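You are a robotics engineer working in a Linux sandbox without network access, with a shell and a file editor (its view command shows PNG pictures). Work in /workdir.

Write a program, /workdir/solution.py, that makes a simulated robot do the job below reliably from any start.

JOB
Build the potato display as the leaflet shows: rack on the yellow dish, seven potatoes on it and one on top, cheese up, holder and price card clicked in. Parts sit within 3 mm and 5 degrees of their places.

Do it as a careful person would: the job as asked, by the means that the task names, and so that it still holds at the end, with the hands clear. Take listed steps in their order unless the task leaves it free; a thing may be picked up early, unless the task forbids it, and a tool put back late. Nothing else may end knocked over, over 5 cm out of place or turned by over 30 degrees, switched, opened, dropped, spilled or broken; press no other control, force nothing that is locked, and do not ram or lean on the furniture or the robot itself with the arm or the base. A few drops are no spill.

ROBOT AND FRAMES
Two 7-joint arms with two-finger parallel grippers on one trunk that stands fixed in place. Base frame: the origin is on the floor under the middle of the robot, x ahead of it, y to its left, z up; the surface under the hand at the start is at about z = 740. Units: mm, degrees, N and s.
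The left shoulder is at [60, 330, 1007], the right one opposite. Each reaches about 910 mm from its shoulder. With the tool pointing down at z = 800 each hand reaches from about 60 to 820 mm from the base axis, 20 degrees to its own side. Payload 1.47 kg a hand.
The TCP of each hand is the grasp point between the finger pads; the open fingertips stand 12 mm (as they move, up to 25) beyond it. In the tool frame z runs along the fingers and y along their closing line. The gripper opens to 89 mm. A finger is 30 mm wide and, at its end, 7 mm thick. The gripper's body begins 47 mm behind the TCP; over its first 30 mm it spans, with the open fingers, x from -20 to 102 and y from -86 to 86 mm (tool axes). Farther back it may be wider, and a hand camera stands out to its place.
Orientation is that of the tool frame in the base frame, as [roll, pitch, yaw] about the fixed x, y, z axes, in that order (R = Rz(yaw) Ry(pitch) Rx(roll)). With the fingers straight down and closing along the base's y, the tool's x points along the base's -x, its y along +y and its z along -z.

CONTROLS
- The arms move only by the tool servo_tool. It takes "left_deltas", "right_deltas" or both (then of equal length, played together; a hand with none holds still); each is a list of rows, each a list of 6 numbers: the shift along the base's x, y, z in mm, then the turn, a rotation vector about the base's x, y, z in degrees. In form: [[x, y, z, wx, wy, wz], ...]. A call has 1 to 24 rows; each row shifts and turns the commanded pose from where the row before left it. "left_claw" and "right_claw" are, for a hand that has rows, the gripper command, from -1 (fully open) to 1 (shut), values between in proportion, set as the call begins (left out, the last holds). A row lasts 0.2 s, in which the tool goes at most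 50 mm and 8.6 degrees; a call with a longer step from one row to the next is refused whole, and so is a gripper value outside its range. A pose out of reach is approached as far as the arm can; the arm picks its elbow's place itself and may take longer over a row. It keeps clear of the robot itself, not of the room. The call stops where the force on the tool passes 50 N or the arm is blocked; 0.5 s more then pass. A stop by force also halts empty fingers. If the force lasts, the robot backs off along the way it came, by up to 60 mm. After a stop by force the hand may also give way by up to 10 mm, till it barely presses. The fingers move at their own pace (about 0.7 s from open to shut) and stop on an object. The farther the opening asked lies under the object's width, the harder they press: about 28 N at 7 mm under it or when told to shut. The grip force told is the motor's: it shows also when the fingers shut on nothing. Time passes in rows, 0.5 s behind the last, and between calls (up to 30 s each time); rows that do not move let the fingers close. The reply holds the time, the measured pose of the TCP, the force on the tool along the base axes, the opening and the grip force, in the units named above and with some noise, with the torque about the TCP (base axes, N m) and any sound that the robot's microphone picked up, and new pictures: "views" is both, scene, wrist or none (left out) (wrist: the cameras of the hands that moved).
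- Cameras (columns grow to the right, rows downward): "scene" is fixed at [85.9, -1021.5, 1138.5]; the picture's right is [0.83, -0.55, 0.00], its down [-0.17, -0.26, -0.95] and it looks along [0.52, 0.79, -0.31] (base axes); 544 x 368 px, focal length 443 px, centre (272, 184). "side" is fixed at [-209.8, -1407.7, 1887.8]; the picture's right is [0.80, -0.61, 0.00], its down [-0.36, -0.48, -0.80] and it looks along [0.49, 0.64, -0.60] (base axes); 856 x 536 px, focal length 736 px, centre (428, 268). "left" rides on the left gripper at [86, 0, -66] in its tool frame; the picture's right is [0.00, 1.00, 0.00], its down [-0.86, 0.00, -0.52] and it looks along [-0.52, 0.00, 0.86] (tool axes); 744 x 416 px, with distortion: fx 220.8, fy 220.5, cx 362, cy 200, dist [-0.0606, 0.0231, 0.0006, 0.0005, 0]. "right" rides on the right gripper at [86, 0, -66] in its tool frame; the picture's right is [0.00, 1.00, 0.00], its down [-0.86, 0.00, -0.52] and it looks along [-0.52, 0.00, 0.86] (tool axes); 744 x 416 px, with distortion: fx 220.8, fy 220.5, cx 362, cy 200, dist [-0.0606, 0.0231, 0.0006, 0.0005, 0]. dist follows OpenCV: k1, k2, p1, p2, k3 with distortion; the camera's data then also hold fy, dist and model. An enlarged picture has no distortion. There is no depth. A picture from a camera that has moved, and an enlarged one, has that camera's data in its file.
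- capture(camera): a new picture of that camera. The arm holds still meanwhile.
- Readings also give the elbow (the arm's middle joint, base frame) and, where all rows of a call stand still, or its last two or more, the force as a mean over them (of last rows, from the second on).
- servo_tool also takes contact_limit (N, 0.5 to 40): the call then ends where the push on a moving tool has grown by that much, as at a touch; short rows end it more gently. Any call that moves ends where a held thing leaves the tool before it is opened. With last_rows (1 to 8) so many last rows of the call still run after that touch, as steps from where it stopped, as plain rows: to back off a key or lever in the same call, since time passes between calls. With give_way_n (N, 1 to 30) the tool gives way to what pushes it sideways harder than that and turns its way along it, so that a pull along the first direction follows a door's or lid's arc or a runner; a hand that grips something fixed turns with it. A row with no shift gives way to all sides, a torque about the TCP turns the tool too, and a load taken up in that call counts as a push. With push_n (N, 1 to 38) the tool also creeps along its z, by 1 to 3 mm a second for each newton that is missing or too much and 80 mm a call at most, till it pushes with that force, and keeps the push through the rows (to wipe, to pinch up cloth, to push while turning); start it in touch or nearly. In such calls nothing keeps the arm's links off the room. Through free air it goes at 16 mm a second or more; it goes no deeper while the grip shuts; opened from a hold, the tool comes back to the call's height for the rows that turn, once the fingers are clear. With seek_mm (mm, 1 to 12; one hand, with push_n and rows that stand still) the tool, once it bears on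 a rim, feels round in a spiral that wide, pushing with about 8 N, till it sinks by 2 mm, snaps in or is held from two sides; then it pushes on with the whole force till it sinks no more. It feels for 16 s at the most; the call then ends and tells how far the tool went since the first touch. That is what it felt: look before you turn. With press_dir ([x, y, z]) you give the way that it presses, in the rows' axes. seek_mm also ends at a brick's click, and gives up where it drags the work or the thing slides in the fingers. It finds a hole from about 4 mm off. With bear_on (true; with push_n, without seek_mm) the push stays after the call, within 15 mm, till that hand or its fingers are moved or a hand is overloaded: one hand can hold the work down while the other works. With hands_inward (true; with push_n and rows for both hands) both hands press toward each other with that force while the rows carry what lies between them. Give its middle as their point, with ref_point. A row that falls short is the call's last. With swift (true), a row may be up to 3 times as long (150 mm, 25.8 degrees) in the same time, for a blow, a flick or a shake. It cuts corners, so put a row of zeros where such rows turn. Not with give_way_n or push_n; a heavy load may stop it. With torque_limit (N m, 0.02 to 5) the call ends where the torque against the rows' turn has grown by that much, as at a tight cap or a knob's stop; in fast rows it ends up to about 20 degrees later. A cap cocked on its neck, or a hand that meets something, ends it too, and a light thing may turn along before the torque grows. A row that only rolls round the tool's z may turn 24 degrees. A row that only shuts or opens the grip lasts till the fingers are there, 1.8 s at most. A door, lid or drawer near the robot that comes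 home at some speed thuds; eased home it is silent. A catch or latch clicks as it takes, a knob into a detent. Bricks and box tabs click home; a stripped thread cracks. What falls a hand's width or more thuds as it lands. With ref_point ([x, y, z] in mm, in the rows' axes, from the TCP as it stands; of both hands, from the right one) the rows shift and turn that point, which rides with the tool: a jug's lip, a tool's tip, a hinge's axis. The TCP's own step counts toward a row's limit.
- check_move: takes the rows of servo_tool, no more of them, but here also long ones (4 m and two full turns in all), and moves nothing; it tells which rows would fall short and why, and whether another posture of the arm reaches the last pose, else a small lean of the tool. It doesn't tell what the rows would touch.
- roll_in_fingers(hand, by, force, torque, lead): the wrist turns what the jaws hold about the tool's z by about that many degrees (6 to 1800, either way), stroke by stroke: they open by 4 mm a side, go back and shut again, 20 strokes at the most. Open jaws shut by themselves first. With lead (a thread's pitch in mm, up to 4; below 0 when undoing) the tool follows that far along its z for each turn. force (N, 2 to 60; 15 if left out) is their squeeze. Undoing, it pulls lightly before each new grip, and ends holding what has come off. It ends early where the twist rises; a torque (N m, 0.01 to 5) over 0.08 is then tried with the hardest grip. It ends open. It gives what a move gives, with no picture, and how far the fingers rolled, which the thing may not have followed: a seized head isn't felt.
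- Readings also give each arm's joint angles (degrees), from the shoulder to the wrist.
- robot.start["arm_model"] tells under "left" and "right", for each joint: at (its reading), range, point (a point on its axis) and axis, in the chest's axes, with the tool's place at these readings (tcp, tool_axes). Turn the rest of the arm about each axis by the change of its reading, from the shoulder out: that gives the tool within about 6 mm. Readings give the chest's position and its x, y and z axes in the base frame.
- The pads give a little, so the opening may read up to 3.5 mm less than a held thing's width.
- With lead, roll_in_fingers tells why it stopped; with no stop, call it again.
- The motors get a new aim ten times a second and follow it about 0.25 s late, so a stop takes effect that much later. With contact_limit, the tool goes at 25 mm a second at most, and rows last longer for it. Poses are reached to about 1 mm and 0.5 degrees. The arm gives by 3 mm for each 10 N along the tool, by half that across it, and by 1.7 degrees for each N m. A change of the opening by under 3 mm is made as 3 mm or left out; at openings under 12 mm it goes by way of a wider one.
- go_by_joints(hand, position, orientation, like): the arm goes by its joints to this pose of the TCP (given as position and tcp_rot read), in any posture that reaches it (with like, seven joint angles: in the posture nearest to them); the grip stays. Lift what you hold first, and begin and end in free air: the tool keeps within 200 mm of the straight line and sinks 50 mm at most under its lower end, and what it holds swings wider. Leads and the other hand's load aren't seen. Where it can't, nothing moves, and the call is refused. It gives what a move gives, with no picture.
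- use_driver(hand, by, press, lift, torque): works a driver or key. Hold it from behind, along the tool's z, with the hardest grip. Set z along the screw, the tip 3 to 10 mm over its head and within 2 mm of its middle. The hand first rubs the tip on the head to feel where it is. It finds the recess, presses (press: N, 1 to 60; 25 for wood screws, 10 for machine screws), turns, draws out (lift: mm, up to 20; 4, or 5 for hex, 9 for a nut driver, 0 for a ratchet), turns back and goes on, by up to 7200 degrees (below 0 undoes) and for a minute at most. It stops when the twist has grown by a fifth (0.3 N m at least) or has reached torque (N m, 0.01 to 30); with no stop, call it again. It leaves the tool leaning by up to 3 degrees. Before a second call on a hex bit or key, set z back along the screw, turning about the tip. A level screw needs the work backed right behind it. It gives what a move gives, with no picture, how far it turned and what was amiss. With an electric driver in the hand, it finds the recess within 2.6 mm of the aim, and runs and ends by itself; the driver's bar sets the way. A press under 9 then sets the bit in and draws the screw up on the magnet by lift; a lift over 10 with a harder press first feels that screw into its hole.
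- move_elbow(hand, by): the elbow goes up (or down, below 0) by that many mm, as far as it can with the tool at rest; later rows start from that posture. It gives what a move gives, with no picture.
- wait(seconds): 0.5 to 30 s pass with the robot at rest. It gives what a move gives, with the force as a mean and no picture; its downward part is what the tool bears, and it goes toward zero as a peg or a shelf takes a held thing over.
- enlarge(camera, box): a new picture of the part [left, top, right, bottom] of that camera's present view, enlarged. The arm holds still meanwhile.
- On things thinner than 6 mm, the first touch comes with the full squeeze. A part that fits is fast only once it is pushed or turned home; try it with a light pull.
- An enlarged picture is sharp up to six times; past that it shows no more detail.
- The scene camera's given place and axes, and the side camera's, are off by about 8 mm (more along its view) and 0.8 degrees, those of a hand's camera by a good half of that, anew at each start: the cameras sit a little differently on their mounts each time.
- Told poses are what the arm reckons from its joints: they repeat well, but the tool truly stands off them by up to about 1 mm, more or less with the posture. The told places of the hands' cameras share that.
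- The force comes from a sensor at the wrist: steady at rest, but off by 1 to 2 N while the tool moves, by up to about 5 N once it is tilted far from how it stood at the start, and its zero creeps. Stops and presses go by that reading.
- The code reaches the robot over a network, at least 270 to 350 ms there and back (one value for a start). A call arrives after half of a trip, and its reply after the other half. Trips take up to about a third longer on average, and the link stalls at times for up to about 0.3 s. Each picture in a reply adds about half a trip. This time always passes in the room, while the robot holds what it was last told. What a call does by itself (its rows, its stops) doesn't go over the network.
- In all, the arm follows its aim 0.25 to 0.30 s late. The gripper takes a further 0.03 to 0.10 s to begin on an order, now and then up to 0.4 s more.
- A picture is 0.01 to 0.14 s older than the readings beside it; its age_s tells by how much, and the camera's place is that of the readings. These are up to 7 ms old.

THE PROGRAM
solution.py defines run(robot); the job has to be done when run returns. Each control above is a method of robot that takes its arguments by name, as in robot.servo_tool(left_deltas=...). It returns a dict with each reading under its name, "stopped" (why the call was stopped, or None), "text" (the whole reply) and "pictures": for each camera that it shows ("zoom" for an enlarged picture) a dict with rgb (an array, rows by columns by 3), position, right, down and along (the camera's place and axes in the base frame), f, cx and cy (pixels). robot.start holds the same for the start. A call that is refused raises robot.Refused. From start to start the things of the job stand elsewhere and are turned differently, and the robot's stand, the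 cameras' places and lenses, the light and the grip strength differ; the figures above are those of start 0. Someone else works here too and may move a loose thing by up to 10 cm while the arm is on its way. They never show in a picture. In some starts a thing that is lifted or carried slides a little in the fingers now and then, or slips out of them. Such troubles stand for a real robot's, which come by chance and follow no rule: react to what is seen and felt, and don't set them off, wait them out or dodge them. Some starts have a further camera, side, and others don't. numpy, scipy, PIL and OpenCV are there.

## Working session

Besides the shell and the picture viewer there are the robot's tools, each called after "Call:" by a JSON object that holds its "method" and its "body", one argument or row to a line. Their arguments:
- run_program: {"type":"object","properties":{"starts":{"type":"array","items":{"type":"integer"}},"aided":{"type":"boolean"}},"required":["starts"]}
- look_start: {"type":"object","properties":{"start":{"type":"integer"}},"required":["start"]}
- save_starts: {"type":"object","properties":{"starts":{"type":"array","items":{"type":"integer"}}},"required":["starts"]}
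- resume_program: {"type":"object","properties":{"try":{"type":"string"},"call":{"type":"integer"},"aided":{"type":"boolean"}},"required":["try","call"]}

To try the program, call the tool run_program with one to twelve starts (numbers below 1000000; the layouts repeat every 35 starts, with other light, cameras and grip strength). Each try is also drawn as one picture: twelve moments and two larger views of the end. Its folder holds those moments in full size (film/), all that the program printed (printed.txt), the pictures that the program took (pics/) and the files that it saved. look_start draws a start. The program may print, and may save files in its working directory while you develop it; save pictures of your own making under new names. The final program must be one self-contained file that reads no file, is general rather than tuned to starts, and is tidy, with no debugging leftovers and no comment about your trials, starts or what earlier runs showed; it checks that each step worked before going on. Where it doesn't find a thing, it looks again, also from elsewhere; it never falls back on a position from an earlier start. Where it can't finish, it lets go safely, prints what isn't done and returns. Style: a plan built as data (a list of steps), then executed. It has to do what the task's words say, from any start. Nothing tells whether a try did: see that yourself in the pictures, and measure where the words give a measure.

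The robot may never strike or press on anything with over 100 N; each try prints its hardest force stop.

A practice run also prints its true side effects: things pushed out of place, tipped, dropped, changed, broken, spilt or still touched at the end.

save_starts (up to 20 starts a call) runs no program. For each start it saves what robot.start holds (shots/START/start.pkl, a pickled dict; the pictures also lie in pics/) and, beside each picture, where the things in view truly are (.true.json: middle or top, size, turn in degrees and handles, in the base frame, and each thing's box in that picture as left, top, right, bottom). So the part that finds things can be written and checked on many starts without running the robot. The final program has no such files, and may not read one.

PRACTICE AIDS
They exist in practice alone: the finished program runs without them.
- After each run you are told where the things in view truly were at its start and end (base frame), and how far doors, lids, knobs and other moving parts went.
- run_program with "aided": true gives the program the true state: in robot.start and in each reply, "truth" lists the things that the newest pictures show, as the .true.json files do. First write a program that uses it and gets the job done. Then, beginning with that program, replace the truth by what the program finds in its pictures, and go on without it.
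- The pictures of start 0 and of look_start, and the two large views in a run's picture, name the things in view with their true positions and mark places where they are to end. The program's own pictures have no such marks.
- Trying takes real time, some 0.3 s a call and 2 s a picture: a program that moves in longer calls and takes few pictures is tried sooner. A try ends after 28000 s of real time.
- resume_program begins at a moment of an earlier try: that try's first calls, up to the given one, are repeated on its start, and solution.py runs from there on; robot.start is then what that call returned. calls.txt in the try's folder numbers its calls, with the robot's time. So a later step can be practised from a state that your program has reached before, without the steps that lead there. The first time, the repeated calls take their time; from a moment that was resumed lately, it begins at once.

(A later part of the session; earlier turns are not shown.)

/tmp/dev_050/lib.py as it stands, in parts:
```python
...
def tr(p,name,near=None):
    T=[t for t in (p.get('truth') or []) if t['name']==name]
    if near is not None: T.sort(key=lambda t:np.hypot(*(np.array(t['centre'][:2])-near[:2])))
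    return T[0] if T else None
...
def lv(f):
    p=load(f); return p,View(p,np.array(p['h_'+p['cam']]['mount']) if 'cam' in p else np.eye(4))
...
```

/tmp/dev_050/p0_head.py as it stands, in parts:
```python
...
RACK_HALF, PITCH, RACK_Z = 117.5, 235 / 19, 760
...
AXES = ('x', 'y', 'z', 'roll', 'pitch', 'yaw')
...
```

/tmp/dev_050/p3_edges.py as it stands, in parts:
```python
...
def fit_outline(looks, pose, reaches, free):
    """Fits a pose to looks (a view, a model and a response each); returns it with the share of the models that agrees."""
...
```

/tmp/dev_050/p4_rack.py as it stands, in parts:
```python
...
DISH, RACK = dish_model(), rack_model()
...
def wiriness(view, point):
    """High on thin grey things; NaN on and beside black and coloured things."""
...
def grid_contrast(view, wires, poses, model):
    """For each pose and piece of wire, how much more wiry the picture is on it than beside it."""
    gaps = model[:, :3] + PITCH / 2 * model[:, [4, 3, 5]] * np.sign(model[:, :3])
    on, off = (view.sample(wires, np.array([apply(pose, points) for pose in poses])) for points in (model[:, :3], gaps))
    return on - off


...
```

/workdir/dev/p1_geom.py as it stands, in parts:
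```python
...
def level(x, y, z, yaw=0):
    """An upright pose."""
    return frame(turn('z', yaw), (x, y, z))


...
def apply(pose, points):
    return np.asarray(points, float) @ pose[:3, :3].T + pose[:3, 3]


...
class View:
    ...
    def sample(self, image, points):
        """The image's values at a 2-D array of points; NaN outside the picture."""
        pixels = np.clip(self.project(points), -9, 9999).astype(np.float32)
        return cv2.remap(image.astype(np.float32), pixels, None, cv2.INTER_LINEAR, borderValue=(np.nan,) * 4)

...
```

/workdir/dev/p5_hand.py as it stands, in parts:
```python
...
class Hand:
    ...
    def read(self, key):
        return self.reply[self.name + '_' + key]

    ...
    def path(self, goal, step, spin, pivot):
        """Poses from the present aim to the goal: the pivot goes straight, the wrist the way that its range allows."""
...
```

```bash
cd /workdir; grep -n "see_block" runs/053_start59/log.txt | cut -c1-200; echo; grep -n "see_block" runs/053_start94/log.txt | cut -c1-200; echo; sed -n 255,262p runs/053_start59/log.txt | cut -c1-220; grep -n " drag " runs/053_start59/trace.txt | cut -c1-200 | head -40; echo; sed -n 14,60p runs/053_start58/log.txt | cut -c1-200
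```

```text
44:    030_findblock_rz see_block (904.3 -284.5 768.0 yaw -120.8 tilt 0.0) 0.85 T(903 -285 754 yaw -121 tilt 0)
49:    032_findblock_rz see_block (806.9 -238.2 768.0 yaw -107.1 tilt 0.0) 0.83 T(806 -237 754 yaw -107 tilt 0)
223:    139_findblock_rz see_block (806.8 -238.1 768.0 yaw -107.1 tilt 0.0) 0.89 T(806 -237 754 yaw -107 tilt 0)
228:    141_findblock_rz see_block (806.7 -237.9 768.0 yaw -107.1 tilt 0.0) 0.86 T(806 -237 754 yaw -107 tilt 0)
242:    148_findblock_rz see_block (807.7 -235.8 768.0 yaw -107.1 tilt 0.0) 0.84 T(806 -236 754 yaw -107 tilt 0)
260:    154_findblock_rz see_block (807.9 -237.4 768.0 yaw -107.0 tilt 0.0) 0.89 T(807 -236 754 yaw -107 tilt 0)
262:    155_findblock_rz see_block (894.4 -284.2 768.0 yaw -92.3 tilt 0.0) 0.78 T(894 -285 754 yaw -92 tilt 0)
264:    156_findblock_rz see_block (902.0 -308.8 768.0 yaw -92.1 tilt 0.0) 0.77 T(901 -310 754 yaw -92 tilt 0)
266:    157_findblock_rz see_block (902.7 -311.6 768.0 yaw -92.7 tilt 0.0) 0.76 T(902 -312 754 yaw -93 tilt 0)
268:    158_findblock_rz see_block (903.6 -312.2 768.0 yaw -92.9 tilt 0.0) 0.77 T(903 -313 754 yaw -93 tilt 0)
270:    159_findblock_rz see_block (904.8 -310.8 768.0 yaw -92.8 tilt 0.0) 0.77 T(904 -312 754 yaw -93 tilt 0)
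272:    160_findblock_rz see_block (904.8 -311.2 768.0 yaw -92.5 tilt 0.0) 0.80 T(904 -312 754 yaw -92 tilt 0)

36:    026_findblock_rz see_block (901.8 -285.9 768.0 yaw -120.8 tilt 0.0) 0.96 T(903 -285 754 yaw -121 tilt 0)
41:    028_findblock_rz see_block (805.5 -239.9 768.0 yaw -107.2 tilt 0.0) 0.93 T(807 -238 754 yaw -107 tilt 0)
191:    118_findblock_rz see_block (805.5 -239.5 768.0 yaw -107.2 tilt 0.0) 0.93 T(807 -238 754 yaw -107 tilt 0)
196:    120_findblock_rz see_block (805.7 -239.8 768.0 yaw -107.2 tilt 0.0) 0.94 T(807 -238 754 yaw -107 tilt 0)
210:    127_findblock_rz see_block (805.1 -240.6 768.0 yaw -107.2 tilt 0.0) 0.95 T(806 -239 754 yaw -107 tilt 0)
228:    133_findblock_rz see_block (804.6 -240.7 768.0 yaw -107.3 tilt 0.0) 0.96 T(806 -239 754 yaw -107 tilt 0)
230:    134_findblock_rz see_block (893.5 -289.6 768.0 yaw -107.6 tilt 0.0) 1.00 T(894 -288 754 yaw -108 tilt 0)

    ! #862 clickin 1236s r [630.8, -172.0, 1012.2] [-0.9, 1.6, 0.9] 2.0 [-21, 25, 25, 91, 43, 74, -107] stopped in row 6 (right hand): the force on the tool changed by as much as was asked; the commanded pose now lies on
    153_cardsits_lz see_outline (630.4 -174.0 814.4 yaw -87.2 tilt 0.6) 0.51 
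    153_cardsits_lz see_outline (630.4 -175.0 934.2 yaw -87.2 tilt 0.6) 1.00 
    OFF cardsits [-0.2, -0.0, 0.8, -0.0, -0.0, 0.0] True
DONE price card clicked in #867 1242s
    154_findblock_rz see_block (807.9 -237.4 768.0 yaw -107.0 tilt 0.0) 0.89 T(807 -236 754 yaw -107 tilt 0)
ACT block back in its place #872 1256s R [-8, 5, 23, 110, -15, 38, 24] [135, -320, 1295]
    155_findblock_rz see_block (894.4 -284.2 768.0 yaw -92.3 tilt 0.0) 0.78 T(894 -285 754 yaw -92 tilt 0)
717:873 1259 drag r 8 [798.5, -244.1, 1043.8] [-179.9, -49.5, 39.0] F [0.1, 0.3, -0.4] w 20.4 [-31, 36, 44, 85, 14, 28, -51] None
718:874 1262 drag r 9 [799.2, -243.9, 820.2] [-179.9, -49.5, 39.1] F [0.3, 0.0, 0.0] w 20.4 [-31, 58, 45, 92, 11, 5, -65] None
719:875 1265 drag r 12 [799.1, -244.3, 795.7] [-179.9, -49.5, 39.1] F [0.1, -0.3, 0.6] w 20.4 [-31, 62, 45, 91, 10, 4, -66] stopped in row 11 (right hand): the force on the tool change
720:876 1270 drag r 22 [896.5, -290.3, 795.4] [179.9, -50.5, 39.3] F [-0.9, 0.8, 8.1] w 20.4 [-18, 80, 40, 46, 7, 27, -65] None
721:877 1271 drag r 2 [877.3, -304.9, 806.6] [180.0, -50.0, 39.1] F [0.2, -0.2, 0.1] w 20.4 [-24, 73, 41, 59, 8, 23, -66] None
722:878 1272 drag r 1 [877.3, -304.9, 806.6] [180.0, -50.0, 39.1] F [0.1, -0.1, 0.0] w 20.4 [-24, 73, 41, 59, 8, 23, -66] None
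723:879 1273 drag r 1 [877.3, -304.8, 806.6] [180.0, -50.0, 39.1] F [0.2, -0.1, 0.0] w 20.4 [-24, 73, 41, 59, 8, 23, -66] None
724:880 1274 drag r 1 [879.1, -304.8, 813.6] [179.7, -50.4, 39.4] F [0.2, 0.1, 0.1] w 20.4 [-24, 73, 41, 59, 8, 23, -66] None
725:881 1278 drag r 16 [873.6, -304.9, 1044.5] [179.6, -50.3, 39.4] F [0.4, 0.0, -0.1] w 20.4 [-22, 54, 38, 52, 7, 43, -51] None
728:885 1284 drag r 4 [886.1, -274.7, 1046.4] [179.9, -49.7, 7.5] F [0.7, 0.1, 0.9] w 20.4 [-5, 45, 13, 64, -10, 23, 0] None
729:886 1288 drag r 9 [885.8, -275.3, 821.0] [180.0, -49.8, 7.2] F [0.5, 0.2, 0.2] w 20.4 [-2, 63, 7, 69, -11, -2, 2] None
730:887 1290 drag r 12 [886.1, -275.1, 795.3] [180.0, -49.8, 7.2] F [0.6, 0.0, 1.1] w 20.0 [-2, 67, 7, 67, -11, -3, 2] stopped in row 11 (right hand): the force on the tool change
731:888 1292 drag r 6 [903.1, -301.7, 795.2] [179.9, -50.7, 7.2] F [-2.1, 0.3, 8.4] w 20.0 [-6, 71, 12, 59, -12, 0, -2] None
732:889 1294 drag r 2 [878.0, -303.2, 805.1] [180.0, -50.0, 7.3] F [0.6, 0.0, 0.6] w 20.4 [-6, 64, 10, 72, -12, -4, -1] None
733:890 1296 drag r 1 [878.1, -303.2, 805.2] [180.0, -50.0, 7.3] F [0.5, -0.1, 0.5] w 20.4 [-6, 64, 10, 72, -12, -4, -1] None
734:891 1296 drag r 1 [878.1, -303.2, 805.2] [180.0, -50.0, 7.3] F [0.5, 0.0, 0.4] w 20.4 [-6, 64, 10, 72, -12, -4, -1] None
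735:892 1298 drag r 1 [880.2, -303.8, 814.1] [-179.9, -50.4, 7.2] F [0.4, 0.3, 0.5] w 20.4 [-7, 63, 11, 72, -12, -4, -1] None
736:893 1302 drag r 16 [881.0, -303.9, 1044.9] [180.0, -50.7, 7.3] F [0.5, -0.2, 0.3] w 20.4 [-9, 43, 16, 68, -9, 20, -2] None
739:897 1307 drag r 7 [881.4, -255.7, 1044.5] [-179.9, -49.9, 35.3] F [0.3, 0.1, 0.2] w 20.4 [-16, 53, 35, 52, 4, 38, -42] None
740:898 1309 drag r 2 [896.8, -253.7, 975.3] [-179.9, -50.0, 35.4] F [-0.1, -0.2, 0.5] w 20.4 [-15, 61, 35, 51, 4, 33, -45] None
741:899 1312 drag r 7 [896.7, -254.7, 820.0] [-179.9, -49.9, 35.3] F [0.3, 0.0, 0.3] w 20.4 [-16, 74, 37, 53, 4, 20, -54] None
742:900 1315 drag r 12 [897.0, -254.5, 795.4] [-179.9, -49.9, 35.3] F [0.2, -0.3, 1.1] w 20.4 [-15, 78, 38, 51, 4, 20, -56] stopped in row 11 (right hand): the force on the tool change
743:901 1316 drag r 2 [904.5, -254.2, 795.3] [-179.9, -50.1, 35.3] F [-2.2, 0.6, 5.8] w 20.4 [-13, 80, 37, 44, 3, 22, -56] None
744:902 1317 drag r 2 [885.4, -266.7, 808.2] [-179.9, -50.2, 35.3] F [0.2, 0.0, 0.0] w 20.4 [-19, 73, 39, 59, 4, 17, -57] None
745:903 1318 drag r 1 [885.7, -267.3, 809.0] [180.0, -50.2, 35.4] F [0.4, 0.1, 0.3] w 20.4 [-19, 73, 39, 59, 4, 17, -57] None
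746:904 1319 drag r 1 [885.7, -267.3, 809.1] [180.0, -50.2, 35.4] F [0.5, 0.1, 0.2] w 20.4 [-19, 73, 39, 59, 4, 17, -57] None
747:905 1320 drag r 1 [885.5, -267.9, 814.1] [180.0, -50.2, 35.4] F [0.1, -0.1, 0.3] w 20.4 [-19, 72, 39, 60, 4, 17, -57] None
748:906 1324 drag r 16 [880.9, -267.2, 1044.6] [-179.9, -50.1, 35.4] F [0.2, 0.3, -0.2] w 20.4 [-18, 53, 35, 53, 4, 38, -43] None
751:910 1331 drag r 7 [882.1, -267.2, 1044.2] [180.0, -49.8, 35.4] F [0.0, 0.1, 0.0] w 20.4 [-17, 54, 34, 52, 5, 39, -43] None
752:911 1333 drag r 2 [896.7, -266.2, 974.1] [180.0, -49.9, 35.5] F [0.5, 0.1, 0.0] w 20.4 [-16, 60, 34, 51, 5, 34, -47] None
753:912 1335 drag r 7 [897.2, -266.4, 819.6] [179.9, -49.9, 35.5] F [0.3, 0.2, 0.4] w 20.4 [-16, 74, 37, 52, 6, 21, -56] None
754:913 1338 drag r 12 [897.2, -266.3, 795.6] [180.0, -49.9, 35.4] F [-0.1, 0.0, 1.0] w 20.0 [-16, 78, 37, 50, 5, 21, -58] stopped in row 11 (right hand): the force on the tool change
755:914 1339 drag r 2 [905.9, -265.9, 795.7] [179.9, -50.2, 35.4] F [-3.0, -0.3, 6.6] w 20.4 [-13, 81, 37, 43, 5, 24, -58] None
756:915 1341 drag r 3 [886.6, -277.3, 809.3] [-180.0, -49.9, 35.4] F [0.1, 0.1, 0.1] w 20.4 [-20, 73, 38, 58, 6, 18, -59] None
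757:916 1342 drag r 1 [886.8, -277.8, 809.0] [179.9, -49.9, 35.5] F [0.1, 0.1, 0.1] w 20.4 [-19, 73, 38, 58, 6, 18, -59] None
758:917 1343 drag r 1 [886.8, -277.8, 809.1] [179.9, -49.9, 35.5] F [0.1, 0.1, 0.3] w 20.4 [-19, 73, 38, 58, 6, 18, -59] None
759:918 1344 drag r 1 [886.7, -279.5, 814.7] [179.7, -50.3, 35.7] F [0.0, 0.2, 0.3] w 20.4 [-20, 72, 38, 59, 6, 18, -59] None
760:919 1348 drag r 16 [882.1, -278.8, 1045.9] [179.6, -50.3, 35.7] F [0.5, 0.0, 0.0] w 20.4 [-18, 53, 35, 52, 6, 39, -45] None
763:923 1354 drag r 7 [883.4, -269.2, 1045.0] [179.6, -50.0, 35.4] F [0.2, 0.1, -0.1] w 20.4 [-16, 54, 33, 51, 6, 39, -44] None
764:924 1356 drag r 3 [898.3, -268.4, 966.1] [179.6, -50.1, 35.3] F [0.2, 0.2, 0.4] w 20.4 [-16, 61, 33, 52, 6, 32, -48] None

    011_calibrate_rz see_potato (483.3 114.5 782.7 yaw 177.3 tilt 0.9) 39 T(488 118 764 yaw 177 tilt 0)
    012_calibrate_rz see_potato (488.5 113.4 781.8 yaw 177.1 tilt 0.9) 39 T(488 118 764 yaw 177 tilt 0)
    013_calibrate_rz see_potato (487.1 111.9 782.4 yaw 177.2 tilt 1.0) 39 T(488 118 764 yaw 177 tilt 0)
    014_calibrate_rz see_potato (487.4 112.7 783.4 yaw 177.1 tilt 0.9) 37 T(488 118 764 yaw 177 tilt 0)
    015_calibrate_rz see_potato (489.5 117.0 782.5 yaw 177.3 tilt 0.8) 37 T(488 118 764 yaw 177 tilt 0)
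    mount [-2.2, 3.1, -2.1, 0.7, -0.5, -0.5] (486.2 116.4 785.1 yaw 177.5 tilt 0.1) 0.05
DONE right camera calibrated #61 95s
    017_finddish_rz see_dish (481.7 -172.1 811.3 yaw -91.4 tilt 0.0) 1.00 T(481 -173 776 yaw -91 tilt 0)
    018_finddish_rz see_dish (481.5 -172.4 811.7 yaw -91.4 tilt 0.0) 1.00 T(481 -173 776 yaw -91 tilt 0)
DONE dish within reach #71 110s
ACT rack on the dish #71 110s R [-31, -7, 48, 108, 5, 77, 16] [79, -296, 1302]
    020_findlooserack_rz see_rack (680.8 -499.3 760.0 yaw -2.4 tilt 0.0) 0.80 T(681 -500 765 yaw -2 tilt 0)
    021_setrack_rw see_rack (680.8 -499.3 760.0 yaw -2.3 tilt 0.0) 0.78 T(681 -500 765 yaw -2 tilt 0)
    022_setrack_rw see_rack (480.9 -173.4 846.8 yaw -91.3 tilt 1.3) 0.80 T(481 -174 851 yaw -91 tilt 1)
    in hand rack [-0.6, -0.7, -1.1, -0.0, 1.2, -0.1]
    023_setrack_rw see_rack (482.1 -171.8 828.3 yaw -91.3 tilt 0.1) 0.79 T(482 -173 833 yaw -91 tilt 1)
    in hand rack [0.1, -0.2, -0.2, -0.1, -0.1, -0.0]
    024_finddish_rz see_dish (481.5 -172.3 811.8 yaw -91.4 tilt 0.0) 0.84 T(481 -173 776 yaw -91 tilt 0)
    024_finddish_rz see_rack (482.6 -171.7 815.7 yaw -91.1 tilt 0.1) 0.90 T(482 -172 820 yaw -91 tilt 0)
    OFF racksits [-0.7, 1.1, -0.0, -0.1, -0.1, 0.4] False
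ACT rack on the dish #107 163s R [-34, -7, 51, 107, 6, 77, 16] [79, -294, 1302]
    025_setrack_rw see_rack (482.3 -172.4 815.7 yaw -91.0 tilt 0.1) 0.82 T(482 -172 820 yaw -91 tilt 0)
    026_setrack_rw see_rack (480.2 -174.5 846.7 yaw -91.4 tilt 0.9) 0.77 T(481 -174 851 yaw -92 tilt 1)
    in hand rack [0.6, -0.6, -1.6, -0.2, -0.9, 0.1]
    027_setrack_rw see_rack (480.8 -173.2 827.6 yaw -91.4 tilt 0.2) 0.81 T(481 -173 832 yaw -92 tilt 0)
    in hand rack [0.1, 0.0, 0.1, 0.0, 0.0, 0.0]
    028_finddish_rz see_dish (481.4 -172.5 811.9 yaw -91.4 tilt 0.0) 0.88 T(481 -173 776 yaw -91 tilt 0)
    028_finddish_rz see_rack (493.1 -173.1 815.8 yaw -91.7 tilt 0.2) 0.89 T(481 -173 820 yaw -92 tilt 0)
    OFF racksits [0.3, 11.7, -0.2, -0.1, -0.1, -0.3] False
ACT rack on the dish #133 198s R [-28, -7, 46, 108, 5, 77, 16] [80, -298, 1302]
    029_setrack_rw see_rack (492.6 -173.4 815.8 yaw -91.6 tilt 0.2) 0.78 T(481 -173 820 yaw -92 tilt 0)
    030_setrack_rw see_rack (481.2 -173.7 846.8 yaw -91.3 tilt 0.9) 0.75 T(469 -173 851 yaw -92 tilt 1)
    in hand rack [1.0, -0.6, -1.7, -0.1, -0.9, 0.3]
    031_setrack_rw see_rack (481.6 -172.8 828.7 yaw -91.9 tilt 0.6) 0.79 T(470 -172 833 yaw -92 tilt 1)
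    in hand rack [-0.1, 0.6, 0.8, -0.5, 0.4, -0.4]
    032_finddish_rz see_dish (477.7 -172.7 811.9 yaw -91.7 tilt 0.0) 0.88 T(477 -173 776 yaw -92 tilt 0)
    032_finddish_rz see_rack (470.4 -171.9 815.6 yaw -92.0 tilt 0.1) 0.89 T(470 -173 820 yaw -92 tilt 0)
    OFF racksits [-0.6, -7.2, -0.2, -0.1, 0.0, -0.4] False
ACT rack on the dish #165 240s R [-23, -6, 42, 108, 4, 77, 16] [81, -301, 1302]
    033_setrack_rw see_rack (469.8 -172.7 815.6 yaw -91.9 tilt 0.1) 0.81 T(470 -173 820 yaw -92 tilt 0)
    034_setrack_rw see_rack (471.7 -173.0 844.6 yaw -90.0 tilt 1.7) 0.76 T(472 -173 849 yaw -90 tilt 2)
    in hand rack [0.5, -0.9, -1.7, -0.0, -1.3, 0.7]
    035_setrack_rw see_rack (477.1 -173.1 827.8 yaw -91.6 tilt 0.3) 0.79 T(478 -173 832 yaw -92 tilt 0)
    in hand rack [0.1, 0.2, 0.1, -0.1, -0.1, -0.0]
    036_finddish_rz see_dish (477.3 -172.7 811.8 yaw -91.6 tilt 0.0) 0.88 T(477 -173 776 yaw -92 tilt 0)
    036_finddish_rz see_rack (477.9 -172.3 815.8 yaw -91.8 tilt 0.1) 0.90 T(478 -173 820 yaw -92 tilt 0)
    OFF racksits [-0.5, 0.6, -0.0, -0.1, -0.0, -0.2] True
```

```bash
cd /workdir; for r in 051_start24 052_start24 053_start94; do echo == $r; grep -n "see_block" runs/$r/log.txt | tail -5 | cut -c1-160; grep " drag " runs/$r/trace.txt | awk '$5>=2' | cut -c1-150 | head -24; done; cat dev/p4_rack.py
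```

```text
== 051_start24
262:    136_findblock_rz see_block (805.4 -243.4 768.0 yaw -105.1 tilt 0.0) 0.88 T(806 -242 754 yaw -105 tilt 0)
280:    137_findblock_rz see_block (805.5 -243.3 768.0 yaw -105.1 tilt 0.0) 0.89 T(806 -242 754 yaw -105 tilt 0)
299:    138_findblock_rz see_block (805.5 -243.5 768.0 yaw -105.1 tilt 0.0) 0.89 T(806 -242 754 yaw -105 tilt 0)
319:    139_findblock_rz see_block (805.8 -242.6 768.0 yaw -105.2 tilt 0.0) 0.87 T(806 -242 754 yaw -105 tilt 0)
337:    140_findblock_rz see_block (805.4 -242.9 768.0 yaw -105.1 tilt 0.0) 0.90 T(806 -242 754 yaw -105 tilt 0)
== 052_start24
1:    001_findblock_rz see_block (805.3 -243.6 768.0 yaw -105.1 tilt 0.0) 0.90 T(806 -242 754 yaw -105 tilt 0)
3:    002_findblock_rz see_block (892.9 -283.5 768.0 yaw -96.8 tilt 0.0) 0.84 T(893 -283 754 yaw -97 tilt 0)
5:    003_findblock_rz see_block (899.3 -306.9 768.0 yaw -95.8 tilt 0.0) 0.78 T(899 -307 754 yaw -96 tilt 0)
7:    004_findblock_rz see_block (901.3 -307.7 768.0 yaw -101.3 tilt 0.0) 0.74 T(901 -308 754 yaw -101 tilt 0)
7 1159 drag r 8 [796.5, -248.8, 1044.3] [-179.6, -49.8, 36.6] F [-0.8, 0.7, 0.4] w 19.6 [-47, 51, 70, 86, -32, 28, -21] None
8 1162 drag r 9 [796.8, -249.1, 820.2] [-179.7, -49.9, 36.6] F [-0.5, 0.2, 0.6] w 19.6 [-40, 67, 52, 91, -41, 6, -23] None
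9 1165 drag r 12 [796.2, -249.1, 796.0] [-179.7, -49.8, 36.6] F [-0.7, 0.1, 1.3] w 19.6 [-39, 70, 50, 90, -42, 4, -24] stopped in row 11 (right hand):
10 1170 drag r 22 [896.3, -291.8, 795.8] [-179.9, -50.5, 36.7] F [-3.0, 0.2, 8.3] w 19.6 [-26, 88, 62, 47, -34, 27, -44] None
11 1172 drag r 3 [876.8, -304.3, 807.7] [-180.0, -50.1, 36.7] F [-0.4, 0.0, 0.7] w 19.6 [-33, 83, 60, 60, -35, 23, -40] None
15 1179 drag r 16 [877.4, -305.8, 1044.5] [-180.0, -50.5, 36.8] F [-0.2, 0.1, 0.1] w 19.6 [-31, 64, 66, 51, -30, 44, -34] None
19 1187 drag r 4 [882.7, -283.9, 1044.3] [180.0, -49.8, 3.2] F [-0.6, 0.5, 0.4] w 19.6 [-19, 49, 37, 64, -47, 28, 24] None
20 1190 drag r 9 [883.4, -285.4, 822.4] [180.0, -49.9, 3.1] F [-0.8, 0.6, 0.7] w 19.6 [-12, 65, 18, 64, -64, 6, 47] None
21 1193 drag r 12 [883.2, -284.9, 795.6] [-179.9, -49.9, 3.1] F [-0.4, 0.5, 1.7] w 19.6 [-10, 68, 15, 61, -65, 4, 49] stopped in row 11 (right hand): 
22 1196 drag r 7 [901.8, -309.7, 795.6] [-180.0, -50.7, 3.1] F [0.1, 1.0, 7.2] w 19.6 [-14, 74, 22, 54, -61, 6, 38] None
23 1198 drag r 2 [876.4, -310.0, 805.4] [179.8, -50.0, 3.3] F [-0.5, 0.6, 0.9] w 19.6 [-13, 66, 15, 65, -64, 2, 48] None
27 1205 drag r 16 [878.4, -311.6, 1044.9] [-179.6, -50.8, 2.9] F [-0.5, 0.4, 0.5] w 19.6 [-24, 48, 40, 67, -48, 25, 23] None
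31 1210 drag r 4 [889.3, -307.7, 1045.3] [180.0, -49.9, 1.6] F [-0.6, 0.7, 0.4] w 19.6 [-20, 50, 38, 61, -47, 29, 24] None
32 1213 drag r 9 [889.4, -307.1, 821.1] [-180.0, -50.1, 1.5] F [-0.5, 0.5, 0.7] w 19.6 [-14, 67, 20, 62, -64, 7, 46] None
33 1216 drag r 12 [889.4, -307.3, 795.6] [-180.0, -50.1, 1.5] F [-0.8, 0.4, 1.7] w 19.6 [-12, 70, 17, 59, -65, 5, 48] stopped in row 11 (right hand): 
34 1218 drag r 3 [900.5, -309.5, 795.5] [-179.8, -50.4, 1.4] F [-3.2, 1.0, 7.1] w 19.6 [-13, 73, 20, 54, -62, 7, 42] None
35 1219 drag r 3 [877.3, -310.8, 808.5] [179.9, -50.1, 1.6] F [-0.3, 0.6, 0.8] w 19.6 [-12, 65, 14, 65, -66, 3, 52] None
39 1227 drag r 16 [877.4, -309.8, 1045.6] [-179.8, -50.4, 1.7] F [-0.5, 0.2, 0.7] w 19.6 [-23, 48, 39, 67, -49, 26, 26] None
== 053_start94
191:    118_findblock_rz see_block (805.5 -239.5 768.0 yaw -107.2 tilt 0.0) 0.93 T(807 -238 754 yaw -107 tilt 0)
196:    120_findblock_rz see_block (805.7 -239.8 768.0 yaw -107.2 tilt 0.0) 0.94 T(807 -238 754 yaw -107 tilt 0)
210:    127_findblock_rz see_block (805.1 -240.6 768.0 yaw -107.2 tilt 0.0) 0.95 T(806 -239 754 yaw -107 tilt 0)
228:    133_findblock_rz see_block (804.6 -240.7 768.0 yaw -107.3 tilt 0.0) 0.96 T(806 -239 754 yaw -107 tilt 0)
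230:    134_findblock_rz see_block (893.5 -289.6 768.0 yaw -107.6 tilt 0.0) 1.00 T(894 -288 754 yaw -108 tilt 0)
761 1124 drag r 8 [800.6, -237.5, 1044.6] [179.6, -49.9, 38.9] F [0.0, -0.5, 1.2] w 19.8 [-29, 35, 42, 85, 16, 26, -51] None
762 1127 drag r 9 [800.3, -236.8, 820.7] [179.6, -50.0, 38.9] F [-0.1, -0.4, 1.7] w 19.8 [-30, 58, 45, 92, 13, 4, -66] None
763 1130 drag r 12 [800.9, -237.0, 794.6] [179.6, -50.0, 38.9] F [0.1, -0.4, 1.8] w 19.8 [-29, 62, 45, 90, 12, 2, -68] stopped in row 11 (right hand):
764 1135 drag r 22 [898.0, -283.0, 794.0] [-179.9, -50.5, 38.9] F [-2.6, -0.4, 8.2] w 19.5 [-16, 80, 38, 45, 8, 27, -65] None
765 1137 drag r 3 [879.4, -297.9, 807.4] [-179.8, -50.2, 38.9] F [-0.2, -0.1, 1.7] w 19.8 [-23, 73, 40, 58, 9, 23, -66] None
769 1144 drag r 16 [874.9, -296.7, 1044.9] [-179.8, -50.2, 38.8] F [0.0, -0.6, 1.5] w 19.8 [-21, 54, 36, 51, 8, 43, -51] None


# ---------------------------------------------------------------- seeing the dish and the rack

def dish_model():
    angle = np.radians(np.arange(0, 360, 3.0))
    radius = DISH_HALF / (np.abs(np.cos(angle)) ** SQUARENESS + np.abs(np.sin(angle)) ** SQUARENESS) ** (1 / SQUARENESS)
    return outline(loop(np.c_[radius * np.cos(angle), radius * np.sin(angle), 0 * angle]), 50)


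def rack_model():
    """The middle of each piece of wire between two crossings, the frame's straight parts included."""
    wires, cells = (np.arange(20) - 9.5) * PITCH, (np.arange(19) - 9) * PITCH
    pieces = [(a, b) for a in wires for b in cells if abs(a) + abs(b) < 17.4 * PITCH]
    return np.array([(a, b, 0.8 * (abs(a) < 110), 0, 1, 0) for a, b in pieces]
                    + [(b, a, -0.8 * (abs(a) < 110), 1, 0, 0) for a, b in pieces])


DISH, RACK = dish_model(), rack_model()
RACK_REAR = RACK[(RACK[:, 1] > 75) & (np.abs(RACK[:, 0]) > 28)]


def beyond_rim(dish, points):
    """About how far outside the dish's rim each point lies."""
    local = np.abs(apply(inv(dish), points)[..., :2])
    return (local ** SQUARENESS).sum(-1) ** (1 / SQUARENESS) - DISH_HALF


def spot_dish(view):
    """Rough poses of large white things in a wide picture, likeliest first."""
    radius = np.hypot(*stencil_axes(200, 8))
    score = stand_out(table_map(view, whiteness(view.rgb), RIM_Z, 8), radius < 125, (radius > 160) & (radius < 200))
    return [level(*table_point(row, column, 8), RIM_Z, -90) for value, row, column in peaks(score, 3, 20) if value > 15]


def see_dish(view, guess):
    """The pose of the dish's rim near a guess, its y axis pointing away from the robot, or None."""
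    guesses = nearby(guess, x=(24, 8), y=(24, 8), yaw=(40, 10))
    pose = see_outline([(view, DISH, whiteness)], guesses, ('x', 'y', 'z', 'yaw'), gap=4, least=0.45)
    if pose is None or abs(pose[2, 3] - RIM_Z) > 6:
        return None
    return level(*pose[:3, 3], yaw_of(guess) + wrap(yaw_of(pose) - yaw_of(guess), 90))


def dish_still_at(view, dish):
    """Whether the stretch of rim that shows beside a rack held over it lies where it did."""
    eye = eye_in(view, dish)
    arc = DISH[(DISH[:, 0] * np.sign(eye[0]) > 127) & (DISH[:, 1] * np.sign(eye[1]) > -40), :3]
    inside, outside = (view.sample(whiteness(view.rgb), apply(dish, arc[:, None] * parts[:, None]))
                       for parts in (np.linspace(0.96, 0.995, 8), np.linspace(1.035, 1.1, 8)))
    return np.mean(inside.max(1) > 1.08 * outside.max(1)) > 0.6


def wiriness(view, point):
    """High on thin grey things; NaN on and beside black and coloured things."""
    scale = view.scale(point)
    image = cv2.GaussianBlur(view.rgb, (0, 0), max(0.6, 0.45 * scale))
    ground = cv2.medianBlur(np.clip(image, 0, 255).astype(np.uint8), max(5, int(7 * scale) | 1)).astype(np.float32)
    detail = cv2.GaussianBlur(norm(image - ground, axis=-1), (0, 0), max(0.5, 0.5 * scale))
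    plain = (ground.max(-1) > 45) & (ground.min(-1) > 0.55 * ground.max(-1))
    plain = cv2.erode(plain.astype(np.uint8), np.ones((5, 5)))
    return np.where(plain, np.tanh(detail / (6 + 0.06 * ground.mean(-1))), np.nan)


def spot_rack(view, height):
    """Rough poses of wiry squares at a height, likeliest first; at the table's height white things don't count."""
    wires = table_map(view, np.nan_to_num(wiriness(view, (*TABLE_MIDDLE, height))), height, 2)
    grey = cv2.GaussianBlur(table_map(view, view.rgb.mean(-1), height, 2), (5, 5), 2)
    white = (grey > 1.25 * np.nanmedian(grey)) & (height < RIM_Z)
    wires = cv2.GaussianBlur(wires * ~white, (3, 3), 2)[::3, ::3]
    scores = []
    for yaw in range(0, 90, 6):
        side = np.abs(stencil_axes(204, 6, yaw)).max(0)
        scores.append(np.nan_to_num(stand_out(wires, side < 118, (side > 126) & (side < 146)), nan=-1))
    return [level(*table_point(row, column, 6), height, 6 * np.argmax(scores, 0)[row, column])
            for value, row, column in peaks(np.max(scores, 0), 3, 25) if value > 0.05]


def grid_contrast(view, wires, poses, model):
    """For each pose and piece of wire, how much more wiry the picture is on it than beside it."""
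    gaps = model[:, :3] + PITCH / 2 * model[:, [4, 3, 5]] * np.sign(model[:, :3])
    on, off = (view.sample(wires, np.array([apply(pose, points) for pose in poses])) for points in (model[:, :3], gaps))
    return on - off


def see_rack(view, guesses, free=AXES, count_cells=True, model=RACK):
    """The pose of the rack near one of the guesses, or None."""
    wires = wiriness(view, guesses[0][:3, 3])
    pose = guesses[np.nansum(grid_contrast(view, wires, guesses, model[::3]), 1).argmax()]
    visible = model[np.isfinite(view.sample(wires, apply(pose, model[None, :, :3]))[0])]
    if len(visible) < 30:
        return None
    pose = fit_outline([(view, visible, wire_response)], pose, (4, 3), free)[0]
    if count_cells:
        poses = [pose @ level(x * PITCH, y * PITCH, 0) for x in (0, -1, 1) for y in (0, -1, 1)]
        contrast = grid_contrast(view, wires, poses, RACK)
        usual = np.nansum(contrast[0]) / max(1, np.isfinite(contrast[0]).sum())
        pose = poses[np.nansum(contrast - 0.5 * usual, 1).argmax()]
    pose, share = fit_outline([(view, visible, wire_response)], pose, (3, 2), free)
    return pose if share > 0.4 else None


def rack_way_round(view, pose):
    """Of the rack's four quarter turns the one that has the socket and the sharp corner where they are seen."""
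    wires = np.nan_to_num(wiriness(view, pose[:3, 3]))
    grey = cv2.GaussianBlur(view.rgb.mean(-1), (0, 0), 0.7)
    corner = np.r_[line((-117.5, -117.5, 0), (-117.5, -112, 0), 5), line((-117.5, -117.5, 0), (-112, -117.5, 0), 5)]
    mouth = SOCKET + line((-4, 0, -2), (4, 0, -2), 5)
    lips = np.r_[mouth + (0, 4.3, 2), mouth + (0, -4.3, 2)]
    darkest, lightest = cv2.erode(grey, np.ones((3, 3))), cv2.dilate(grey, np.ones((3, 3)))
    turns = [pose @ level(0, 0, 0, yaw) for yaw in (0, 90, 180, 270)]

    def mean(image, points):
        values = view.sample(image, np.array([apply(turned, points) for turned in turns]))
        return np.nan_to_num(values, nan=float(np.median(image))).mean(1)

    score = mean(wires, corner) + 1.5 * (1 - mean(darkest, mouth) / mean(lightest, lips))
    return turns[score.argmax()] if score.max() - np.sort(score)[-2] > 0.25 else None


def see_lying_rack(view, guess):
    pose = see_rack(view, nearby(guess, x=(18, 2), y=(18, 2), yaw=(6, 1.5)), free=FLAT)
    return None if pose is None else rack_way_round(view, pose)
```

View /workdir/runs/053_start58/028_finddish_rz.png

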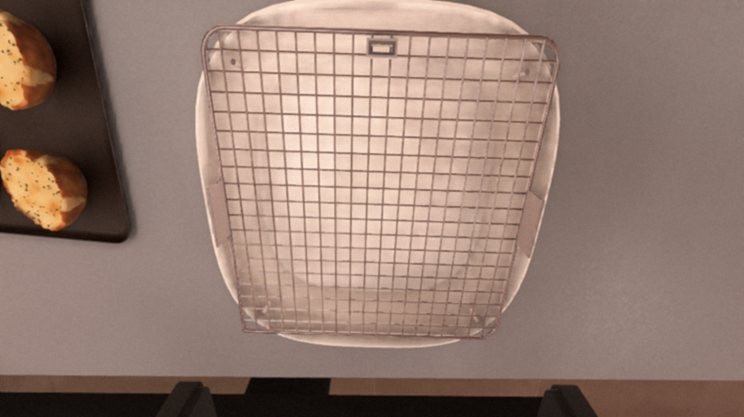

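```bash
cd /workdir/dev; cat lib.py; cat p3_edges.py | sed -n 1,160p; cat py
```

```text
import glob as _g, os as _o
for _f in sorted(_g.glob(_o.path.dirname(_o.path.abspath(__file__))+'/p[0-9]*_*.py')): exec(compile(open(_f).read(),_f,'exec'))
from util import load, sheet, truth
from PIL import Image
import time, json, glob, os
np.set_printoptions(suppress=True,linewidth=170,precision=2)
def tr(p,name,near=None):
    T=[t for t in (p.get('truth') or []) if t['name']==name]
    if near is not None: T.sort(key=lambda t:np.hypot(*(np.array(t['centre'][:2])-near[:2])))
    return T[0] if T else None
def tcp_of(p): return frame(Rotation.from_euler('xyz',p['rot'],degrees=True).as_matrix(),p['tcp'])
def draw(view,pts,im=None,col=(0,255,0),k=1):
    if im is None: im=cv2.resize(view.rgb.astype('u1'),None,fx=k,fy=k,interpolation=cv2.INTER_CUBIC)
    for u,v in (view.project(np.reshape(pts,(-1,3)))+0.5)*k-0.5:
        if -5<u<5000 and -5<v<5000: cv2.circle(im,(int(u*16),int(v*16)),14,col,-1,cv2.LINE_AA,4)
    return im
def lv(f):
    p=load(f); return p,View(p,np.array(p['h_'+p['cam']]['mount']) if 'cam' in p else np.eye(4))
def show(P): return 'None' if P is None else '(%.1f %.1f %.1f yaw %.1f tilt %.1f)' % (*P[:3, 3], yaw_of(P), tilt_of(P))
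def brief(t): return None if t is None else (t['centre'], t['yaw'], t['tilt'])
def pics(run,n): return sorted(glob.glob(f'../runs/{run}/*{n}*.json'))
_M={}
def mount9(s):
    """rough mount for run 009 from potato pictures and the truth"""
    if s not in _M:
        S=[]
        for f in pics(f'009_start{s}','pot?_[ad]'):
            p=load(f); v=View(p); T=tcp_of(p); t=tr(p,'cheese potato',T[:3,3])
            if t is None or np.hypot(*(np.array(t['centre'][:2])-T[:2,3]))>8: continue
            c=np.array(t['centre'])+[0,0,21]; P,pts,seen=see_potato(v,any_way_round(level(*c)),30)
            if P is not None: S.append((v,apply(level(*c,t['yaw'])@level(0.6,1.4,0),pts),seen))
        r=least_squares(lambda x:np.r_[np.concatenate([(v.project(X,v.told@twist(x))-u).ravel()/4 for v,X,u in S]),x[3:]*8],np.zeros(6))
        _M[s]=twist(r.x)
    return _M[s]
def l9(s,n):
    p=load(f'../runs/009_start{s}/{n}'); return p,View(p,mount9(s))
def grid(files,out,cols=2,w=744):
    ims=[Image.open(f).convert('RGB') for f in files]
    ims=[i.resize((w,int(i.height*w/i.width))) for i in ims]
    h=max(i.height for i in ims); rows=(len(ims)+cols-1)//cols
    S=Image.new('RGB',(cols*w,rows*h))
    for k,i in enumerate(ims): S.paste(i,((k%cols)*w,(k//cols)*h))
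    S.save(out)


# ---------------------------------------------------------------- fitting outlines to pictures

def outline(segments, spacing):
    """Points along straight segments, each with the direction of its segment."""
    rows = []
    for start, end in np.array(segments, float):
        count = max(1, round(norm(end - start) / spacing))
        rows += [[*(start + (end - start) * (k + 0.5) / count), *(end - start) / norm(end - start)] for k in range(count)]
    return np.array(rows)


def loop(corners):
    return list(zip(corners, np.roll(corners, -1, 0)))


def wire_response(profiles):
    """High where a profile crosses something thin, be it lighter or darker than its ground."""
    ground = np.median(profiles, 1, keepdims=True)
    return gaussian_filter1d(norm(profiles - ground, axis=-1), 2.5, axis=1)


def whiteness(rgb):
    return rgb[..., 2]


def lightness(rgb):
    return 100 * np.log(rgb[..., 2] + 20)


def woodiness(rgb):
    return 200 * (rgb[..., 0] - rgb[..., 2]) / (rgb[..., 0] + rgb[..., 2] + 30)


def greyness(rgb):
    return -woodiness(rgb)


def blackness(rgb):
    return -60 * np.log(np.maximum(rgb.max(-1), 42))


def likeness(view, plane, half):
    """A quality that is highest at the colour that a patch of a plane has."""
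    colour = np.median(np.nan_to_num(view.plan(view.rgb, plane, half, 2)).reshape(-1, 3), 0)
    return lambda rgb: -60 * norm(np.log((rgb + 20) / (colour + 20)), axis=-1)


def trace(view, pose, model, response, reach):
    """Looks across each point of a model for its line; returns those that are found, with pixel and normal."""
    points, along = apply(pose, model[:, :3]), model[:, 3:6] @ pose[:3, :3].T
    across = np.cross(points - view.pose[:3, 3], along)
    across /= norm(across, axis=1, keepdims=True)
    step = max(0.25, reach / 16)
    offsets = np.arange(-16, 17) * step
    strip = points[:, None] + offsets[:, None] * across[:, None]
    profiles = np.mean([view.sample(view.rgb, strip + slide * along[:, None]) for slide in (-2, -1, 0, 1, 2)], 0)
    inside = np.isfinite(profiles).all((1, 2))
    strength = response(np.nan_to_num(profiles))
    best = (strength * np.exp(-0.5 * (offsets / reach) ** 2))[:, 1:-1].argmax(1) + 1
    before, peak, after = (strength[np.arange(len(best)), best + k] for k in (-1, 0, 1))
    offset = offsets[best] + step * np.clip((before - after) / np.minimum(2 * (before + after - 2 * peak), -1e-6), -1, 1)
    found = inside & (peak > 5) & (np.abs(offset) < 1.1 * reach)
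    pixels = view.project(points + offset[:, None] * across)
    tangent = view.project(points + offset[:, None] * across + along) - pixels
    normal = tangent[:, ::-1] * (1, -1) / (norm(tangent, axis=1, keepdims=True) + 1e-9)
    size = np.abs(((view.project(points + across) - view.project(points)) * normal).sum(1)) + 1e-9
    return model[found, :3], pixels[found], (normal / size[:, None])[found], inside.sum()


def fit_outline(looks, pose, reaches, free):
    """Fits a pose to looks (a view, a model and a response each); returns it with the share of the models that agrees."""
    free, share = [AXES.index(axis) for axis in free], 0
    for reach in reaches:
        traces = [(view, *trace(view, pose, model, response, reach)) for view, model, response in looks]

        def moved(change):
            values = np.zeros(6)
            values[free] = change
            return pose @ twist(values)

        def misfit(change):
            trial = moved(change)
            return np.concatenate([((view.project(apply(trial, points)) - pixels) * normal).sum(1)
                                   for view, points, pixels, normal, _ in traces] + [change * 0.05])

        fit = least_squares(misfit, np.zeros(len(free)), loss='cauchy', f_scale=reach / 4, max_nfev=12)
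        pose = moved(fit.x)
        share = (np.abs(fit.fun[:-len(free)]) < 0.7).sum() / max(20, sum(t[-1] for t in traces))
    return pose, share


def drop_of(quality):
    return lambda profiles: -4 * gaussian_filter1d(quality(profiles), 1.5, axis=1, order=1)


def see_outline(looks, guesses, free, gap=2, least=0.5):
    """The pose near one of the guesses at which each look's quality drops across its model's outline, or None."""
    score = 0
    for view, model, quality in looks:
        points = np.array([apply(guess, model[:, :3]) for guess in guesses])
        across = np.cross(points - view.pose[:3, 3], np.array([model[:, 3:] @ guess[:3, :3].T for guess in guesses]))
        across *= gap / norm(across, axis=-1, keepdims=True)
        image = cv2.GaussianBlur(quality(view.rgb), (0, 0), max(0.6, 0.5 * gap * view.scale(points[0].mean(0))))
        score += np.nansum(np.clip(view.sample(image, points - across) - view.sample(image, points + across), -25, 25), 1)
    looks = [(view, model, drop_of(quality)) for view, model, quality in looks]
    start = guesses[score.argmax()]
    pose, share = fit_outline(looks, start, (2 * gap, max(gap, 2), 2, 2), free)
    return pose if share > least and apart(pose, start) < 6 * gap else None


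def nearby(pose, **ranges):
    """Poses round one, in steps along or about its own axes; each range is a span and a step."""
    steps = [np.arange(-span, span + 1e-6, step) for span, step in (ranges.get(axis, (0, 1)) for axis in AXES)]
    return [pose @ twist(values) for values in itertools.product(*steps)]


def peaks(score, count, gap):
    """The highest cells of a map, no two closer than the gap."""
    score, found = np.nan_to_num(score, nan=-np.inf), []
    rows, columns = np.indices(score.shape)
    for _ in range(count):
        row, column = np.unravel_index(score.argmax(), score.shape)
        found.append((score[row, column], row, column))
        score[np.hypot(rows - row, columns - column) < gap] = -np.inf
    return found


def stand_out(image, inner, outer):
    """How far an image's mean under one stencil exceeds its mean under another, for each place."""
    known = np.isfinite(image).astype(np.float32)
    means = []
    for stencil in (inner, outer):
        stencil = stencil.astype(np.float32) / stencil.sum()
        total, cover = (cv2.filter2D(layer, -1, stencil, borderType=cv2.BORDER_CONSTANT)
                        for layer in (np.nan_to_num(image), known))
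        means.append(np.where(cover > 0.5, total / np.maximum(cover, 0.5), np.nan))
    return means[0] - means[1]


def stencil_axes(radius, step, yaw=0):
    x, y = np.mgrid[-(radius // step):radius // step + 1, -(radius // step):radius // step + 1] * step
    cos, sin = np.cos(np.radians(yaw)), np.sin(np.radians(yaw))
    return x * cos + y * sin, y * cos - x * sin


def table_map(view, image, height, step):
    """An image redrawn on a level plane over the work table."""
    return view.plan(image, level(*TABLE_MIDDLE, height), TABLE_HALF, step)


def table_point(row, column, step):
    return np.array(TABLE_MIDDLE) - TABLE_HALF + step * np.array([row, column])
#!/bin/sh
cd /workdir/dev; PYTHONPATH=/workdir/dev:$PYTHONPATH exec python3 "$@"
```

```bash
cd /workdir; grep -l "OFF racksits" runs/*/log.txt | wc -l; grep -h -B1 "OFF racksits" runs/*/log.txt | grep see_rack | wc -l; grep -B1 "OFF racksits" runs/*/log.txt | grep -A1 see_rack | grep "OFF" | awk '{gsub(/[\[\],]/," "); if ($4>3||$4<-3||$5>3||$5<-3) print}' | cut -c1-150
```

```text
87
140
runs/012_start0/log.txt:    OFF racksits  5.3  0.9  -0.2  -0.2  0.0  0.1  False
runs/053_start58/log.txt:    OFF racksits  0.3  11.7  -0.2  -0.1  -0.1  -0.3  False
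runs/053_start58/log.txt:    OFF racksits  -0.6  -7.2  -0.2  -0.1  0.0  -0.4  False
```

```bash
cat > /tmp/cells.py <<'E'
from lib import *
import re,pickle
rows=[]
for log in sorted(glob.glob('../runs/0[2-5]*/log.txt')):
    L=open(log).read().split('\n')
    for i,l in enumerate(L):
        if 'OFF racksits' in l and 'see_rack' in L[i-1]:
            f=os.path.dirname(log)+'/'+L[i-1].split()[0]+'.json'
            if not os.path.exists(f) or not os.path.exists(f[:-5]+'.png'): continue
            m=re.search(r'\(([-\d.]+) ([-\d.]+) ([-\d.]+) yaw ([-\d.]+)',L[i-1]); x,y,z,yaw=map(float,m.groups())
            p,v=lv(f); t=tr(p,'potato rack')
            P=level(x,y,z,yaw)
            if t is not None:
                d=np.round(apply(inv(P),np.array(t['centre'],float))[:2]/PITCH); P=P@level(*d*PITCH,0)
            w=wiriness(v,P[:3,3])
            vis=RACK[np.isfinite(v.sample(w,apply(P,RACK[None,:,:3]))[0])]
            P=fit_outline([(v,vis,wire_response)],P,(3,2),AXES)[0]
            poses=[P@level(x*PITCH,y*PITCH,0) for x in (0,-1,1) for y in (0,-1,1)]
            c=grid_contrast(v,w,poses,RACK); u=np.nansum(c[0])/max(1,np.isfinite(c[0]).sum())
            s=np.nansum(c-0.5*u,1)
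            rows.append((f,P))
            print(f[8:-5],'u %.2f'%u,'margin %.1f'%(s[0]-s[1:].max()),'in u: %.1f'%((s[0]-s[1:].max())/u),s[1:].argmax()+1)
pickle.dump(rows,open('/tmp/cells.pkl','wb'))
E
cd /workdir/dev; ./py /tmp/cells.py > /tmp/cells.txt; wc -l /tmp/cells.txt; sort -k8 -n /tmp/cells.txt | head -14;  sort -k8 -n /tmp/cells.txt | awk '{print $8}' | tr '\n' ' '
```

```text
103 /tmp/cells.txt
053_start58/028_finddish_rz u 0.68 margin -0.9 in u: -1.3 2
044_start188/023_finddish_rz u 0.70 margin -0.5 in u: -0.8 2
053_start58/036_finddish_rz u 0.69 margin -0.6 in u: -0.8 2
043_start182/024_finddish_rz u 0.70 margin -0.5 in u: -0.7 2
053_start58/024_finddish_rz u 0.69 margin -0.3 in u: -0.5 2
023_start78/031_finddish_rz u 0.70 margin 1.7 in u: 2.4 2
049_start228/027_finddish_rz u 0.71 margin 2.3 in u: 3.2 2
046_start214/024_finddish_rz u 0.73 margin 2.9 in u: 4.0 2
053_start64/025_finddish_rz u 0.69 margin 2.7 in u: 4.0 2
046_start210/031_finddish_rz u 0.72 margin 3.0 in u: 4.1 2
046_start213/024_finddish_rz u 0.73 margin 3.2 in u: 4.4 2
023_start78/023_finddish_rz u 0.71 margin 3.3 in u: 4.7 2
023_start73/026_finddish_rz u 0.72 margin 3.5 in u: 4.8 2
046_start210/023_finddish_rz u 0.71 margin 3.4 in u: 4.8 2
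-1.3 -0.8 -0.8 -0.7 -0.5 2.4 3.2 4.0 4.0 4.1 4.4 4.7 4.8 4.8 5.0 5.3 5.4 5.6 5.7 6.2 6.3 6.4 6.4 6.4 6.5 6.5 6.8 6.8 7.0 7.0 7.3 7.6 7.9 8.1 8.2 8.3 8.5 8.5 8.5 8.8 8.9 8.9 9.0 9.2 9.3 9.3 9.4 9.4 9.5 9.5 9.5 9.6 9.7 9.7 9.7 9.9 9.9 10.0 10.0 10.0 10.0 10.4 10.5 10.5 10.6 10.7 10.9 11.1 11.1 11.2 11.2 11.2 11.3 11.3 11.4 11.6 11.6 11.6 11.6 11.7 11.7 11.7 11.9 11.9 12.3 12.3 12.4 13.0 13.1 13.1 13.2 13.3 13.6 13.6 14.0 14.0 14.1 14.5 14.5 14.7 15.5 15.7 17.0 
```

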